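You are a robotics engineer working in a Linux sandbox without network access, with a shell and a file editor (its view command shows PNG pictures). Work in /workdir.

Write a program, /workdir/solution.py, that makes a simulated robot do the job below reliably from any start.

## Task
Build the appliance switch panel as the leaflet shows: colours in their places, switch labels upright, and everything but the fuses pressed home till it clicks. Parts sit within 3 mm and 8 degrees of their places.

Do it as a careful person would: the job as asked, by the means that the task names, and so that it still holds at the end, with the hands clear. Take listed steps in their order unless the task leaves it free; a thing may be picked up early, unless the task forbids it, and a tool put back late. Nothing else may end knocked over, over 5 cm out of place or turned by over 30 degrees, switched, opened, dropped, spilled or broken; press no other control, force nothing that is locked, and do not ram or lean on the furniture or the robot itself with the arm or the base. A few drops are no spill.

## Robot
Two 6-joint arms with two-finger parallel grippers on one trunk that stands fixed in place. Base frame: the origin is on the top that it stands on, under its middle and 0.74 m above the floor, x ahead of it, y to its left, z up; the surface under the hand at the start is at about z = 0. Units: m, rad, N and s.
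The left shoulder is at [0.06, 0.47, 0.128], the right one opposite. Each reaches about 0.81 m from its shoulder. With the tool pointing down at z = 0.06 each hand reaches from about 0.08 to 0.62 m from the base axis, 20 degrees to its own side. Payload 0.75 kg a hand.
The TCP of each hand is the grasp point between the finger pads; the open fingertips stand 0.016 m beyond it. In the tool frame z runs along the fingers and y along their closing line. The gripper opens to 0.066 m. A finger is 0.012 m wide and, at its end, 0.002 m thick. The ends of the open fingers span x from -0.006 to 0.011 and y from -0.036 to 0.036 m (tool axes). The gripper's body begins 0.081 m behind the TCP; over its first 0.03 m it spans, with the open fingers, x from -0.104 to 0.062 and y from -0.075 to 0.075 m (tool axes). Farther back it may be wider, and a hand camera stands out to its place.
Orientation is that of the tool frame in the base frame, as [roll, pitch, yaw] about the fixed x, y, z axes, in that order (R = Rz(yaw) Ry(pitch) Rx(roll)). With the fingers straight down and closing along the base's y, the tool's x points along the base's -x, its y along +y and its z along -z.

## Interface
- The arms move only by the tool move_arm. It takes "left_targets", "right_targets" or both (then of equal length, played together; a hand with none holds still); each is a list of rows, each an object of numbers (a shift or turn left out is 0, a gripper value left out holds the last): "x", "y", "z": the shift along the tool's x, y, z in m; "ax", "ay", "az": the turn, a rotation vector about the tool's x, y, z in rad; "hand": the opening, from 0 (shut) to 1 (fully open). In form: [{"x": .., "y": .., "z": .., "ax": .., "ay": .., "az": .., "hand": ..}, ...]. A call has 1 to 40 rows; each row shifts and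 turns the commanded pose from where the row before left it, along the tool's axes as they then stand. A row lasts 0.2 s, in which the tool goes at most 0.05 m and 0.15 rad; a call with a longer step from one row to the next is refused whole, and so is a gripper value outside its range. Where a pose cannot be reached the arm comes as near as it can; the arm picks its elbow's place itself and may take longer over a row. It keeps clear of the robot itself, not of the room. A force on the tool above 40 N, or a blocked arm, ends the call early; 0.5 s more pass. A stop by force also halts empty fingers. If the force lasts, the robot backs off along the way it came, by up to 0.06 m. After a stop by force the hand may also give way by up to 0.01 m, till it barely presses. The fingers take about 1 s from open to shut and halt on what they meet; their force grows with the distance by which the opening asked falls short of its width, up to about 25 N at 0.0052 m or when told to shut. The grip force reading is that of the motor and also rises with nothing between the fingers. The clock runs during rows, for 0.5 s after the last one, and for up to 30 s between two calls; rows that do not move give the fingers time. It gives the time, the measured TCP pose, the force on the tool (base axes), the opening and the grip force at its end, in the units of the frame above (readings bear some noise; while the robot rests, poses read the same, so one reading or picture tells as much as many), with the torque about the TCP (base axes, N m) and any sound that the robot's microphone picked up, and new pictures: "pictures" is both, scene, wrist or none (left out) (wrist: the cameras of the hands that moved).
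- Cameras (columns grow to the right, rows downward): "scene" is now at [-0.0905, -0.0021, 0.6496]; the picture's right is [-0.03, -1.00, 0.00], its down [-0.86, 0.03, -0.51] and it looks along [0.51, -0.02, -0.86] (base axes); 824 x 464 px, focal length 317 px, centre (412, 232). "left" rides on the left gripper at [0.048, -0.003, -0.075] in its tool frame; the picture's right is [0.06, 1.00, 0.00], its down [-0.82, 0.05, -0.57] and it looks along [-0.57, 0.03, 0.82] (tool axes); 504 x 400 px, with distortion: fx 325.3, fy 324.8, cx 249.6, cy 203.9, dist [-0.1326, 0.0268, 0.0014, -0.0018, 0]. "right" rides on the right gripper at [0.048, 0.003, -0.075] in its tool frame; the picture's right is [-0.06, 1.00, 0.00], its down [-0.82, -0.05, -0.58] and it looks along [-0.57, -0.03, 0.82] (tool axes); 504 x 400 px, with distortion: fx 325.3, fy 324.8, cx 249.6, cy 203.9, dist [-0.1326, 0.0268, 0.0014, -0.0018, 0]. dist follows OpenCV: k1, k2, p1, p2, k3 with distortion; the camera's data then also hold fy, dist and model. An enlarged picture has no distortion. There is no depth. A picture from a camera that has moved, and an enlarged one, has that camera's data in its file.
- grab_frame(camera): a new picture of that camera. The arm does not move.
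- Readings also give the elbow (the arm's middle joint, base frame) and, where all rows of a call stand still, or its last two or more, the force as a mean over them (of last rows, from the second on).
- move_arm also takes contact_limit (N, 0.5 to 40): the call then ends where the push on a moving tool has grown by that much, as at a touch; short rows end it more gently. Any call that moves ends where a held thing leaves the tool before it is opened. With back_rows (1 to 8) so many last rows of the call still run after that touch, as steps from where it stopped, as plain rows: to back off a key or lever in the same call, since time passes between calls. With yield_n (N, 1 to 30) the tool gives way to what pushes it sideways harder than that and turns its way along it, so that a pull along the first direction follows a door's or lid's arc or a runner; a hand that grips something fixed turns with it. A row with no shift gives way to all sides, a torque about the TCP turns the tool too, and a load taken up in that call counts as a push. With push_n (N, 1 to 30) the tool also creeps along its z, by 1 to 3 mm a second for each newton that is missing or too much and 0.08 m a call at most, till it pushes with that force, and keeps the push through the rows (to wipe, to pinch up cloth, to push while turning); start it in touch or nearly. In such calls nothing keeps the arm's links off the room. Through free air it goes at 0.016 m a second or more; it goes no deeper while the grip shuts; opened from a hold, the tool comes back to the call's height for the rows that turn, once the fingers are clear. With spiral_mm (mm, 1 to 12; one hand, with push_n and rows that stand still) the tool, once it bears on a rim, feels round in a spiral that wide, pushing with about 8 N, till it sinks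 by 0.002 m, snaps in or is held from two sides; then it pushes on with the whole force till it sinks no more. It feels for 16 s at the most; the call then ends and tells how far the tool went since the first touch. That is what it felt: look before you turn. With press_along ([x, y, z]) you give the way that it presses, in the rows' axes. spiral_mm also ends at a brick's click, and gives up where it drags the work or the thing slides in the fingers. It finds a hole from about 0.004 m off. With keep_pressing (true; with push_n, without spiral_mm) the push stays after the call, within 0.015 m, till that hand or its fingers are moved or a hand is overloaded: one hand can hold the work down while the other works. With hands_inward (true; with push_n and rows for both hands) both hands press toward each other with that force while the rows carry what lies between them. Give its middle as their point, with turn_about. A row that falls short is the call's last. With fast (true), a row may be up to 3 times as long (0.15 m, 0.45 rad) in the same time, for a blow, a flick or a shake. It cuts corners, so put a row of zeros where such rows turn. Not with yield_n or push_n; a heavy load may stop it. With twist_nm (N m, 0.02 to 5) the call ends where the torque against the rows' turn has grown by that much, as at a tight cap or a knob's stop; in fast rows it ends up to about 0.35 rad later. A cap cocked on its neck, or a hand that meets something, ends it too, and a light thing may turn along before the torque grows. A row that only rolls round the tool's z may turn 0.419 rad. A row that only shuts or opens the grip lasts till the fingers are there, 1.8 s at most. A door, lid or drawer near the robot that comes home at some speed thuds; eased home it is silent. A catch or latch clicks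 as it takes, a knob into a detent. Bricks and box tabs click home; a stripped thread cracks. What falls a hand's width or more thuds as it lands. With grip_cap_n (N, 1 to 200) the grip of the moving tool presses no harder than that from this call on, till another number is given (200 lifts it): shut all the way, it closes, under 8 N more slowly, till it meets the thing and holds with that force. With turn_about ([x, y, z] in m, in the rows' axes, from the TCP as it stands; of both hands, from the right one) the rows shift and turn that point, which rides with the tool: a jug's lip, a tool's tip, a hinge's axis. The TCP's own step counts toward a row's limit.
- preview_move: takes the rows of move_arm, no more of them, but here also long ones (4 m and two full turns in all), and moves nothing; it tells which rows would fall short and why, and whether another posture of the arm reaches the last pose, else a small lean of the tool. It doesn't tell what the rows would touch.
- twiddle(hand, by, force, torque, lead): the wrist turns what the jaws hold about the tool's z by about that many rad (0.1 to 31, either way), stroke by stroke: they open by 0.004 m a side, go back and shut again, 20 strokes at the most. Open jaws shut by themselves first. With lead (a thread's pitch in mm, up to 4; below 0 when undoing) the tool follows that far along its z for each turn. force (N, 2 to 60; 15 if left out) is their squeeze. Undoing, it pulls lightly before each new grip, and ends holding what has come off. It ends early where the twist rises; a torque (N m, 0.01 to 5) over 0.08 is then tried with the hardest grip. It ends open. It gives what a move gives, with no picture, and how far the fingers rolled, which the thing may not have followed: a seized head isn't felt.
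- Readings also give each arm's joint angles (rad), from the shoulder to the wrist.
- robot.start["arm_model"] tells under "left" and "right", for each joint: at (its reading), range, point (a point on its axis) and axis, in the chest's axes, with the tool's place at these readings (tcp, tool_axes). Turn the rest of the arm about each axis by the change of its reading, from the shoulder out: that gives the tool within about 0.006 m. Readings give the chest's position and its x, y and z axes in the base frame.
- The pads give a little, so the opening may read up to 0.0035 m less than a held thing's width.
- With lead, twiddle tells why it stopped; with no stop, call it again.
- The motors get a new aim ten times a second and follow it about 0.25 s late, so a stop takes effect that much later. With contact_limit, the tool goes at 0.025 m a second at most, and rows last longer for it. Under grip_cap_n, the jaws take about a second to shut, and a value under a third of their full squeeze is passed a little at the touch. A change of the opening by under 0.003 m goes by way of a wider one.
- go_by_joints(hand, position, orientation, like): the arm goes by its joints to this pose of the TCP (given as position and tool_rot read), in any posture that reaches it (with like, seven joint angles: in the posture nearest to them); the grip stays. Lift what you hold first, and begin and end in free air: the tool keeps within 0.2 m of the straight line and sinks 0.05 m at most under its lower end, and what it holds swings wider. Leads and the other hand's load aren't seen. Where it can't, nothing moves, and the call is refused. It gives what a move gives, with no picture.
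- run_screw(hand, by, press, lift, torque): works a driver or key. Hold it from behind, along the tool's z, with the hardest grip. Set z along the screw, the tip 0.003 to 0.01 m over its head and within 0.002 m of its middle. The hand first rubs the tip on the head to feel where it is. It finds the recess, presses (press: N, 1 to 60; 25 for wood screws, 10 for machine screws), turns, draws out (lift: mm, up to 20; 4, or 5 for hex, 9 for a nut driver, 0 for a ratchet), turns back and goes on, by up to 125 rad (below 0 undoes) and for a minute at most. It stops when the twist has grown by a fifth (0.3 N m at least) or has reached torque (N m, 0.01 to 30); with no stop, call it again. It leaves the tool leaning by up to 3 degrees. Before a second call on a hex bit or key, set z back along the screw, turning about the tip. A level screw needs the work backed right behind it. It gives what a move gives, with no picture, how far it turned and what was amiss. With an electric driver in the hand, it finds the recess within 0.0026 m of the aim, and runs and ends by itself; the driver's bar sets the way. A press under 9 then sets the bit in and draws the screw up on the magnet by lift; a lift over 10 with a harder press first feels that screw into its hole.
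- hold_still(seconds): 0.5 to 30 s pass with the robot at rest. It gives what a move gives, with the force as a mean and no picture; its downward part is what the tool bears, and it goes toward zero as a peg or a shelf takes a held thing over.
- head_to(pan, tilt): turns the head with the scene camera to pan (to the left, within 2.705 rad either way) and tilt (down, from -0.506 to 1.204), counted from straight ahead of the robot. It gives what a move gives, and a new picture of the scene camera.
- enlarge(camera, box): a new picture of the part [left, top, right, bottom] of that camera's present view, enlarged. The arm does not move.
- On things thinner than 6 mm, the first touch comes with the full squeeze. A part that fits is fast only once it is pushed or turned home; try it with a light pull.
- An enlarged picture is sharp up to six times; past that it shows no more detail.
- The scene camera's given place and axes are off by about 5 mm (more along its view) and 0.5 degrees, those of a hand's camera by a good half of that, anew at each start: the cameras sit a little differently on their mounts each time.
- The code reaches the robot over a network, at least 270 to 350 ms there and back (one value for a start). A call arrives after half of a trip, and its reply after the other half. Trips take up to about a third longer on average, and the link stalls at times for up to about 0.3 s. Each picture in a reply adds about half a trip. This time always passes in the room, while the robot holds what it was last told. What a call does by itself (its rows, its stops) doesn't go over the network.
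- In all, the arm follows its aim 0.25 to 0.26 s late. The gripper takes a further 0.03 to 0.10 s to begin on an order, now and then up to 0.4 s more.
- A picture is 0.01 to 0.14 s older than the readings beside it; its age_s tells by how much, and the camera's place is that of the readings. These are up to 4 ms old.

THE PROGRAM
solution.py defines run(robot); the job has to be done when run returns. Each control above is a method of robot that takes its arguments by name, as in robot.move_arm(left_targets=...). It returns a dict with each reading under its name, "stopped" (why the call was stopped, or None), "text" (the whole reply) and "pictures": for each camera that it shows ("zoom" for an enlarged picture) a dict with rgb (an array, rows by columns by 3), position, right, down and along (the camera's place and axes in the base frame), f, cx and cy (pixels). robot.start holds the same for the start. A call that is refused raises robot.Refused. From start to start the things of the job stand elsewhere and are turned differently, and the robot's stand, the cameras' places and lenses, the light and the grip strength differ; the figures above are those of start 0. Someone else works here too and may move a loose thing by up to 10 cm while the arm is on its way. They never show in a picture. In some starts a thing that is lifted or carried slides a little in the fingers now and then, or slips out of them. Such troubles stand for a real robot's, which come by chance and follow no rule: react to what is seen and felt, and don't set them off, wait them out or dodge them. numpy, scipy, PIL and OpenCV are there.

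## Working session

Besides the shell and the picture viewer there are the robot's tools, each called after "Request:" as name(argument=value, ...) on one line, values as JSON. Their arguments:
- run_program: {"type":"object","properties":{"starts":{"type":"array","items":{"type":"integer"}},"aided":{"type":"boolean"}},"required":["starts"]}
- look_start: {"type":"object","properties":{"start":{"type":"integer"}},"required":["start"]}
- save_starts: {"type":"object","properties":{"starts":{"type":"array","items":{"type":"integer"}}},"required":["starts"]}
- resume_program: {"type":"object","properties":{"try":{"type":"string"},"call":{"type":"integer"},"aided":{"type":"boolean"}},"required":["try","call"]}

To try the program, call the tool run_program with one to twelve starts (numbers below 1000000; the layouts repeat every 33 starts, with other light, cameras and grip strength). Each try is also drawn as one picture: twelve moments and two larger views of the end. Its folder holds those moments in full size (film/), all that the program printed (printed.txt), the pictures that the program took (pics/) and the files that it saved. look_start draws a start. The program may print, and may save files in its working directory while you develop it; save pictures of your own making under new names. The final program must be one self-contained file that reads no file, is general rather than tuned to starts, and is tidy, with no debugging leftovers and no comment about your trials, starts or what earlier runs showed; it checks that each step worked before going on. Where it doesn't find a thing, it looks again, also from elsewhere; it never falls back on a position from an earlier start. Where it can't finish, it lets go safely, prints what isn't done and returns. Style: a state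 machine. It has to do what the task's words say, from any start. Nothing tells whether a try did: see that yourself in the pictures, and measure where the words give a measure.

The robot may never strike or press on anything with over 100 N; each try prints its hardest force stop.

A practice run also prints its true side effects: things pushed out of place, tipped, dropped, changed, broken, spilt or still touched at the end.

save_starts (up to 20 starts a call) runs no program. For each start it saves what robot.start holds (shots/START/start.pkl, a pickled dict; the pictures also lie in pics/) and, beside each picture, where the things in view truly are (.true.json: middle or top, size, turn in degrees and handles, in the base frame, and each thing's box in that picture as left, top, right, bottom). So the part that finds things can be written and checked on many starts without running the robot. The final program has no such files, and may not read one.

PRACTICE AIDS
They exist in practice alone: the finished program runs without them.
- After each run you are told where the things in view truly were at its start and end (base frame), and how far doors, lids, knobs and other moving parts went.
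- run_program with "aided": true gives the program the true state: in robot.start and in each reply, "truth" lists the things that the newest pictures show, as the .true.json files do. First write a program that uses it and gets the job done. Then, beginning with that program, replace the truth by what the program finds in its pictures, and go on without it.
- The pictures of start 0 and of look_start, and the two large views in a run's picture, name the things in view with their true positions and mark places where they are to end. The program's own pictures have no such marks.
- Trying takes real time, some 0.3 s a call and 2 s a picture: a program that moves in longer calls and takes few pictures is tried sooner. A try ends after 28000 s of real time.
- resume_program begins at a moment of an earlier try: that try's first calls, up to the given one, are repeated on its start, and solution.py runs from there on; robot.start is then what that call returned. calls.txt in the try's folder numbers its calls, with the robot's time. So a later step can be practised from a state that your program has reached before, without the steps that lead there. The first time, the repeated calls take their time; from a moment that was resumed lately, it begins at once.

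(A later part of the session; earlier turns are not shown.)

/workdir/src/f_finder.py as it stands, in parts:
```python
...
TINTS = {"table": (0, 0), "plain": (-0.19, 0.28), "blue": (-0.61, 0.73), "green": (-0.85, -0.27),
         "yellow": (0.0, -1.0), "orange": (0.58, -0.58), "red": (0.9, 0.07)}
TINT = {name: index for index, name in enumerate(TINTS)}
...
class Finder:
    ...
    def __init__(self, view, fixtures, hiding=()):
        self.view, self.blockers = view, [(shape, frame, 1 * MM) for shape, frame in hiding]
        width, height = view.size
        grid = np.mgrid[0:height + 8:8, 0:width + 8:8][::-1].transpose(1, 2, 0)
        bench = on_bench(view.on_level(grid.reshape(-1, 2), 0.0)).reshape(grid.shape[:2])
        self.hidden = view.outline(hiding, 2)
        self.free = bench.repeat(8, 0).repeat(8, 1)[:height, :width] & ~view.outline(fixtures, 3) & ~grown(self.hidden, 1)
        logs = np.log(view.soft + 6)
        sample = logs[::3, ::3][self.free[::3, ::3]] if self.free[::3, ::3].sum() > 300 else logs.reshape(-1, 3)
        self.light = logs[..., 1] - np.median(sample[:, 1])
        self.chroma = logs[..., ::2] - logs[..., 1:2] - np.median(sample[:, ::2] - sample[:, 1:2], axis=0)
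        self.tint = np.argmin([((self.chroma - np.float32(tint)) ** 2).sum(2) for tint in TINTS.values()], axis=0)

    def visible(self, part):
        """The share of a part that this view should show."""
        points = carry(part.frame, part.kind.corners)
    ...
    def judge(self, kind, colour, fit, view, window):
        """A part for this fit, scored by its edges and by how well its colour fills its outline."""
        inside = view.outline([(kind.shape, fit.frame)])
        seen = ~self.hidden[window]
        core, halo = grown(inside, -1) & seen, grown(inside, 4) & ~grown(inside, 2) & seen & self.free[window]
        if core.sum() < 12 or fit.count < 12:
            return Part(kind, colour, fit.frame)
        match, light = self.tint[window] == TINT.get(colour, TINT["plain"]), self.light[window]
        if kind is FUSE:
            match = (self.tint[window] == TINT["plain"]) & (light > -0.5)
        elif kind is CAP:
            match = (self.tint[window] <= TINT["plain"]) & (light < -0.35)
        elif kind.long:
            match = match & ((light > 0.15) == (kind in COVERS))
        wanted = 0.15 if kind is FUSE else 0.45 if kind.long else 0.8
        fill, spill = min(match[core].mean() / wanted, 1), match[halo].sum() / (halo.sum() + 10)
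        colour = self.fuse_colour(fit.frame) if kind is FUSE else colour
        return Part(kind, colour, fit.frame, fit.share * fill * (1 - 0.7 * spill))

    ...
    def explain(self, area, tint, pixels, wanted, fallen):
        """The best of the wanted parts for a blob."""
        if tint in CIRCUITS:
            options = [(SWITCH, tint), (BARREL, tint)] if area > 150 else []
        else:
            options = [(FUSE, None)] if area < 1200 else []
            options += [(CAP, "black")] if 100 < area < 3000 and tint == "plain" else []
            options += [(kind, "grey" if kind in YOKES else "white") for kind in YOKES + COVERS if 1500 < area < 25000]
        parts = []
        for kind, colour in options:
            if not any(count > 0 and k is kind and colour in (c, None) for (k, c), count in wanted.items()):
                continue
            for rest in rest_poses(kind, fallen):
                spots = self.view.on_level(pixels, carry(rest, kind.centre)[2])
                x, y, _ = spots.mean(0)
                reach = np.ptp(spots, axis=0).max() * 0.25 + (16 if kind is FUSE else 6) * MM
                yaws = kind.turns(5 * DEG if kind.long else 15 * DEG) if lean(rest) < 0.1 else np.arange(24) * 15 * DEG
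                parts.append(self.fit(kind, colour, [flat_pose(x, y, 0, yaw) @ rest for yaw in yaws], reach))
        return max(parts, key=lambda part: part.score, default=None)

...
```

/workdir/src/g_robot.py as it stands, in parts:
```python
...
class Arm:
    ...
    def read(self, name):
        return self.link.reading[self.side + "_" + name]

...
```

View /workdir/dev/m.png

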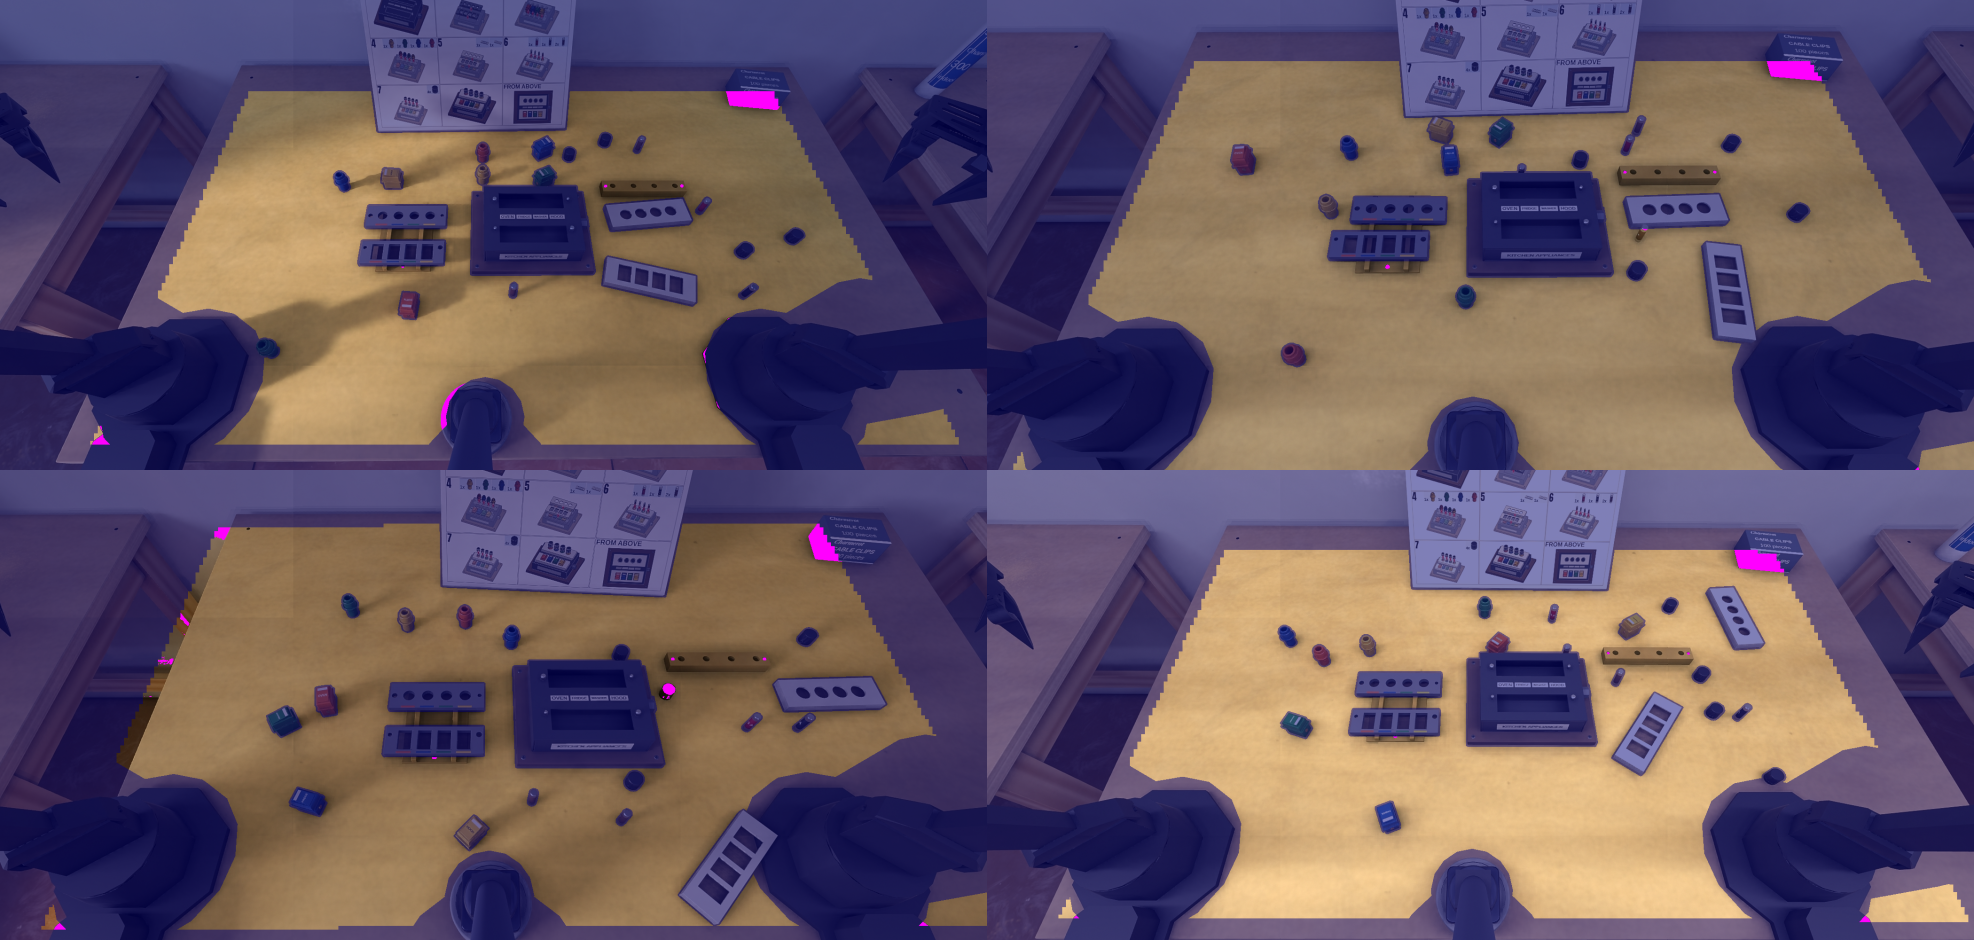

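```bash
cd /workdir; python3 - <<'E'
p='/workdir/src/f_finder.py'; s=open(p).read()
s=s.replace('''"orange": (0.58, -0.58), "red": (0.9, 0.07)}''','''"orange": (0.58, -0.58), "red": (0.9, 0.07), "brown": (0.19, -0.1)}''')
s=s.replace('''for tint in TINTS.values()], axis=0)
''','''for tint in TINTS.values()], axis=0)
        self.tint[(self.tint == TINT["table"]) & (self.light < -1.1)] = TINT["plain"]
        self.tint[(self.tint == TINT["brown"]) & (self.light > -0.15)] = TINT["table"]
''')
s=s.replace('''            match = (self.tint[window] == TINT["plain"]) & (light > -0.5)
        elif kind is CAP:
            match = (self.tint[window] <= TINT["plain"]) & (light < -0.35)
        elif kind.long:''','''            match = (self.tint[window] == TINT["plain"]) & (light > -0.5)
        elif kind is CAP:
            match = match & (light < -0.2)
        elif kind.long:''')
s=s.replace("wanted = 0.15 if kind is FUSE else 0.45 if kind.long else 0.8","wanted = 0.15 if kind is FUSE else 0.45 if kind.long else 0.7")
s=s.replace('''for kind in YOKES + COVERS if 1500 < area < 25000]''','''for kind in YOKES + COVERS
                        if 1500 < area < 25000 and tint == "plain"]''')
open(p,'w').write(s)
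E
(python3 dev/c4.py 5 11 14 17 > /tmp/a.txt &) ; python3 dev/c4.py 1 3 10 19; sleep 8; cat /tmp/a.txt
```

```text
1 leaflet 0.94 [278.326 115.953 -52.317   0.016  -0.353   0.903] 0.6
  missing [] extra [] 1.5 11.3
   {'yoke': [0.89, 0.85], 'cover': [0.86, 0.9], 'switch': [0.77, 0.81, 0.79, 0.7], 'barrel': [0.85, 0.8, 0.8, 0.82], 'cap': [0.81, 0.84, 0.85, 0.87], 'fuse': [0.89, 0.89, 0.9, 0.83]}
   mean err [ 1.016 15.752 -0.277] [0.934 0.834 0.408] left [(4433, 'plain', [0.72, -0.64]), (448, 'plain', [0.02, 0.06]), (190, 'plain', [-0.03, 0.56]), (165, 'plain', [0.43, -0.27]), (92, 'plain', [0.34, 0.11]), (85, 'plain', [0.34, 0.17]), (62, 'plain', [0.1, -0.36]), (36, 'plain', [0.46, -0.41]), (34, 'plain', [0.46, -0.39]), (30, 'plain', [0.46, -0.25]), (29, 'plain', [0.46, -0.35]), (29, 'plain', [0.46, -0.31])]
3 leaflet 0.98 [259.533  18.35  -51.97    0.026  -0.601   1.827] 0.5
  missing [('fuse', 'black', 1)] extra [('fuse', None, 1)] 1.4 13.1
   {'cover': [0.83, 0.89], 'yoke': [0.83, 0.91], 'switch': [0.79, 0.79, 0.8, 0.8], 'barrel': [0.84, 0.84, 0.85, 0.85], 'cap': [0.78, 0.85, 0.85, 0.84], 'fuse': [0.9, 0.92, 0.87, 0.86]}
   mean err [-0.222 -2.368 -0.387] [0.429 0.55  0.285] left [(3215, 'plain', [0.72, -0.66]), (62, 'plain', [-0.03, -0.56]), (52, 'plain', [0.46, -0.33]), (50, 'plain', [0.46, -0.41]), (47, 'plain', [0.46, -0.37]), (47, 'plain', [0.46, -0.28]), (33, 'plain', [0.27, 0.13]), (31, 'plain', [-0.03, 0.55])]
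10 leaflet 0.98 [278.32   29.545 -52.032   0.043  -0.791  -3.708] 0.5
  missing [] extra [] 1.3 12.0
   {'cover': [0.87, 0.83], 'yoke': [0.88, 0.89], 'switch': [0.79, 0.78, 0.78, 0.74], 'barrel': [0.78, 0.89, 0.8, 0.82], 'cap': [0.89, 0.81, 0.92, 0.87], 'fuse': [0.9, 0.86, 0.8, 0.71]}
   mean err [-6.926 -2.39  -0.183] [1.161 1.042 0.511] left [(2583, 'brown', [0.26, 0.56]), (2513, 'plain', [0.68, -0.68]), (1533, 'brown', [0.5, 0.56]), (565, 'brown', [0.35, 0.56]), (558, 'plain', [0.73, 0.56]), (124, 'plain', [0.4, 0.56]), (119, 'brown', [-0.01, 0.57]), (93, 'plain', [0.39, -0.31]), (83, 'plain', [0.28, 0.05]), (72, 'plain', [-0.03, 0.55]), (70, 'plain', [0.28, 0.11]), (55, 'brown', [-0.03, 0.57]), (31, 'brown', [0.37, 0.55]), (31, 'plain', [-0.03, -0.56]), (29, 'plain', [0.4, -0.34]), (26, 'plain', [0.4, -0.38])]
19 leaflet 0.93 [294.902  20.967 -52.586  -0.012  -0.065  -0.275] 0.5
  missing [('fuse', 'brown', 1)] extra [('fuse', None, 1)] 1.3 11.1
   {'cover': [0.82, 0.9], 'yoke': [0.86, 0.92], 'switch': [0.82, 0.79, 0.81, 0.77], 'barrel': [0.85, 0.83, 0.72, 0.77], 'cap': [0.83, 0.8, 0.89, 0.87], 'fuse': [0.85, 0.92, 0.91, 0.89]}
   mean err [-6.231 -1.436 -0.224] [0.408 0.378 0.299] left [(3912, 'plain', [0.72, -0.65]), (76, 'plain', [-0.03, -0.55]), (47, 'plain', [0.45, -0.32]), (45, 'plain', [0.45, -0.37]), (44, 'plain', [0.45, -0.41]), (44, 'plain', [0.45, -0.28])]
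```

```bash
cd /workdir
python3 - <<'E'
import pickle
L=pickle.load(open('/workdir/runs/008_start0/log.pkl','rb'))
seen=set()
for e in L:
    for k in e:
        if k not in seen: seen.add(k); print(k,':',str(e[k])[:100].replace('\n','|'))
print(set(str(e.get('heard')) for e in L), set(str(e['stopped'])[:150] for e in L))
E
grep -A3 creep runs/008_start0/log.txt | grep -v '^--' | cut -c1-210 | head -60
```

```text
stopped : None
text : time: 5.3|left_position: [0.2829, 0.6248, 0.2147]|left_tool_rot: [-3.126, -0.003, -2.536]|left_conta
time : 5.3
left_position : [0.2829, 0.6248, 0.2147]
left_tool_rot : [-3.126, -0.003, -2.536]
left_contact_force : [4.3, 2.7, 1.2]
left_moment : [-0.03, -0.02, -0.03]
left_grip_width : 0.066
left_grip_force : 0.1
left_joint angles : [-0.62, -0.284, 0.0, 1.916, 0.016, 1.515, -0.016]
left_elbow : [0.0406, 0.4523, 0.4349]
right_position : [0.3255, -0.1393, 0.2348]
right_tool_rot : [-3.135, -0.009, -3.14]
right_contact_force : [-1.4, -1.0, 0.3]
right_moment : [0.05, -0.07, -0.01]
right_grip_width : 0.0659
right_grip_force : 0.1
right_joint angles : [0.894, 0.236, 0.0, 1.239, 0.003, 1.679, 0.892]
right_elbow : [0.1416, -0.3707, 0.4069]
left joints allow a turn about the tool's z of : [2.967, -2.967]
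chest position : [0.0001, -0.0, 0.1279]
chest axes : [[1.0, 0.0, 0.0], [0.0, 1.0, 0.0], [0.0, 0.0, 1.0]]
head pan, tilt : [-0.031, 1.031]
truth : [{'name': 'brown fuse', 'centre': [0.559, -0.363, 0.019], 'size': [0.01, 0.01, 0.038], 'yaw': 42.0, 
pics : {}
call : move_arm
kw : {'left_targets': [{'x': -0.0042940295581589995, 'y': 0.010086122408556551, 'z': -0.00584469039522800
n : 1
right joints allow a turn about the tool's z of : [2.967, -2.967]
3.50 times; it has an f, cx and cy of its own : 
left_mean force : [0.23, -0.77, 7.48]
right_mean force : [2.3, -1.21, 0.63]
taken : 
heard : snap
2.36 times; it has an f, cx and cy of its own : 
{'snap, pop', 'pop', 'snap', 'None'} {'None'}
[63] creep [-0. -0. -1.] -1.4/6 -1.4/7 -1.4/12 -1.4/9 -1.4/12 -1.4/14 -1.3/16 -1.4/13 -1.3/15 -1.3/17 -1.3/20 -1.3/18 -1.3/22 -1.3/23 -1.3/24 -1.3/25 -1.3/23 -1.2/25 -1.2/29 -1.2/25
[64] seated 0.94 [-0.32  0.25  0.2   0.01  0.08  0.05]
[69] == fuse yoke gripped + pull
[72] hover REL [ 0.17  0.16 13.62 -0.05 -0.13  0.2 ]
[77] creep [-0. -0. -1.] 0.7/1
[78]    !! taken
[78] end REL [ 0.14  0.1  -0.02  0.11 -0.03  0.08]
[83]    !! heard: pop
[83] creep [0. 0. 1.] -0.7/-1 -0.6/5 -0.7/2 -0.6/3 0.8/4
[88]    !! heard: snap
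[88] creep [-0. -0. -1.] -0.9/1 -1.9/-1 -0.4/4 -0.4/1 0.6/7
[90] seated 0.95 [0.11 0.12 0.18 0.12 0.13 0.  ]
[96] == switch gripped + side + pull 0.0309
[100] hover REL [ 0.98  0.08 26.1   0.12 -0.76 -0.07]
[124] creep [-0. -0. -1.] -0.0/13 -0.0/11 0.1/13 0.1/13 0.1/11 0.1/17 0.1/15 0.2/16 0.2/17 0.2/15 0.2/17 0.2/20 0.3/20 0.3/20 0.3/24 0.4/25 0.3/23 0.4/24 0.4/28 0.5/24
[125]    !! taken
[125] end REL [ 0.38 -0.04 -0.2  -0.4  -0.57  0.21]
[130]    !! heard: pop
[130] creep [1. 0. 0.] -0.2/1 -0.2/5 -0.1/8 -0.1/13 0.2/17
[131]    !! taken
[131] side REL [ 0.75 -0.07  0.11 -0.38 -1.09  0.19]
[135] creep [-1. -0. -0.] -0.2/-11 -0.0/-9 -0.0/-4 -0.0/-0
[149]    !! heard: pop
[149] creep [0. 0. 1.] -1.2/-22 -1.2/-17 -1.2/-19 -1.2/-15 -1.2/-15 -1.2/-14 -1.2/-13 -1.1/-10 -1.1/-8 -1.1/-1 -1.2/-3 -1.0/3 -0.8/3 0.9/2
[153]    !! heard: snap
[153] creep [-0. -0. -1.] -1.0/-1 -0.9/2 -0.6/2 1.0/5
[155] seated 0.76 [ 0.19 -0.31  0.16 -0.52 -0.08  0.14]
[162] == barrel two-stage 0.02
[166] hover REL [ 0.08  0.28 24.   -0.09 -0.1  -0.09]
[193] creep [-0. -0. -1.] -1.5/-1 -0.5/1 -0.7/0 -0.7/4 -1.2/2 -1.3/3 -1.3/4 -1.7/2 -1.8/5 -1.5/8 -1.5/6 -1.6/6 -1.6/9 -1.5/11 -1.5/11 -1.5/11 -1.5/14 -1.5/14 -1.5/13 -1.8/14
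[194] seated 0.75 [-0.1  -0.06  0.35 -0.21  0.17 -0.03]
[202] == cover gripped 0.0518
[205] hover REL [ 0.36  0.29 24.4  -0.05  0.18 -0.11]
[217] creep [-0. -0. -1.] -0.5/4 -0.5/2 -0.1/11 -0.1/7 4.9/3 6.1/3 6.5/4 7.5/2
[218]    !! taken
[218] end REL [-0.04 -0.77 -7.19 -0.14 -0.06  0.02]
[220] seated 0.52 [-1.63 -0.27 -2.46 -0.13 -0.26 -0.01]
[258] creep [-0. -0. -1.] -0.8/6 -0.7/6 -1.0/2 -0.6/8 -0.7/7 -0.7/7 -0.8/5 0.2/8
[259]    !! taken
[259] end REL [-0.19 -0.02 -0.55  0.53 -0.39 -0.04]
[261] seated 0.9 [-0.05  0.45 -0.28  0.27 -0.14 -0.01]
```

```bash
cd /workdir; grep -v taken runs/008_start0/log.txt | sed -n '4,70p' | grep -v creep | cut -c1-130
```

```text
[33] == switch yoke two-stage
[36] hover REL [ 0.71  0.62 11.86 -0.05  0.3  -0.01]
[38] at3 REL [-0.23  0.55  3.33 -0.16  0.07  0.01]
[40] seated 0.92 [-0.27  0.51  1.4   0.14 -0.09  0.05]
[43]    !! heard: snap
[64] seated 0.94 [-0.32  0.25  0.2   0.01  0.08  0.05]
[69] == fuse yoke gripped + pull
[72] hover REL [ 0.17  0.16 13.62 -0.05 -0.13  0.2 ]
[74] at3 REL [-0.17  0.12  3.51  0.07  0.12  0.04]
[76] at1 REL [0.2  0.13 2.06 0.01 0.02 0.07]
[77]    !! heard: snap
[78] end REL [ 0.14  0.1  -0.02  0.11 -0.03  0.08]
[83]    !! heard: pop
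[88]    !! heard: snap
[90] seated 0.95 [0.11 0.12 0.18 0.12 0.13 0.  ]
[96] == switch gripped + side + pull 0.0309
[100] hover REL [ 0.98  0.08 26.1   0.12 -0.76 -0.07]
[102] at3 REL [-0.1  -0.09  4.05 -0.08  0.32 -0.23]
[103]    !! heard: snap
[104] at1 REL [ 0.28  0.03 -0.03 -0.2  -0.26  0.21]
[125] end REL [ 0.38 -0.04 -0.2  -0.4  -0.57  0.21]
[130]    !! heard: pop
[131] side REL [ 0.75 -0.07  0.11 -0.38 -1.09  0.19]
[149]    !! heard: pop
[153]    !! heard: snap
[155] seated 0.76 [ 0.19 -0.31  0.16 -0.52 -0.08  0.14]
[162] == barrel two-stage 0.02
[166] hover REL [ 0.08  0.28 24.   -0.09 -0.1  -0.09]
[168] at3 REL [-0.37  0.18  3.18  0.08  0.25 -0.01]
[170] seated 0.79 [-0.2  -0.17  0.25 -0.34  0.22 -0.01]
[194] seated 0.75 [-0.1  -0.06  0.35 -0.21  0.17 -0.03]
[202] == cover gripped 0.0518
[205] hover REL [ 0.36  0.29 24.4  -0.05  0.18 -0.11]
[207] at3 REL [-0.27 -0.82  0.16 -0.23 -0.08  0.36]
[209] at1 REL [ 1.2   0.87  0.61  0.05 -0.21 -0.35]
[217]    !! heard: snap, pop
[218] end REL [-0.04 -0.77 -7.19 -0.14 -0.06  0.02]
[220] seated 0.52 [-1.63 -0.27 -2.46 -0.13 -0.26 -0.01]
[227] == fuse 0.0091
[231] hover REL [-0.27 -0.62 23.67 -0.22  0.51 -0.47]
[232]    !! heard: snap
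[233] at3 REL [ 0.54  0.12  2.47  0.57 -0.11 -0.14]
[243] == cap 0.0211
[246] hover REL [-0.85 -0.22 22.39 -0.22  0.26  0.17]
[248] at3 REL [-0.08  1.43  5.29  0.27 -0.12 -0.1 ]
[250] at1 REL [ 0.57  0.48  1.04  0.19 -0.41 -0.13]
[258]    !! heard: snap
[259] end REL [-0.19 -0.02 -0.55  0.53 -0.39 -0.04]
[261] seated 0.9 [-0.05  0.45 -0.28  0.27 -0.14 -0.01]
```

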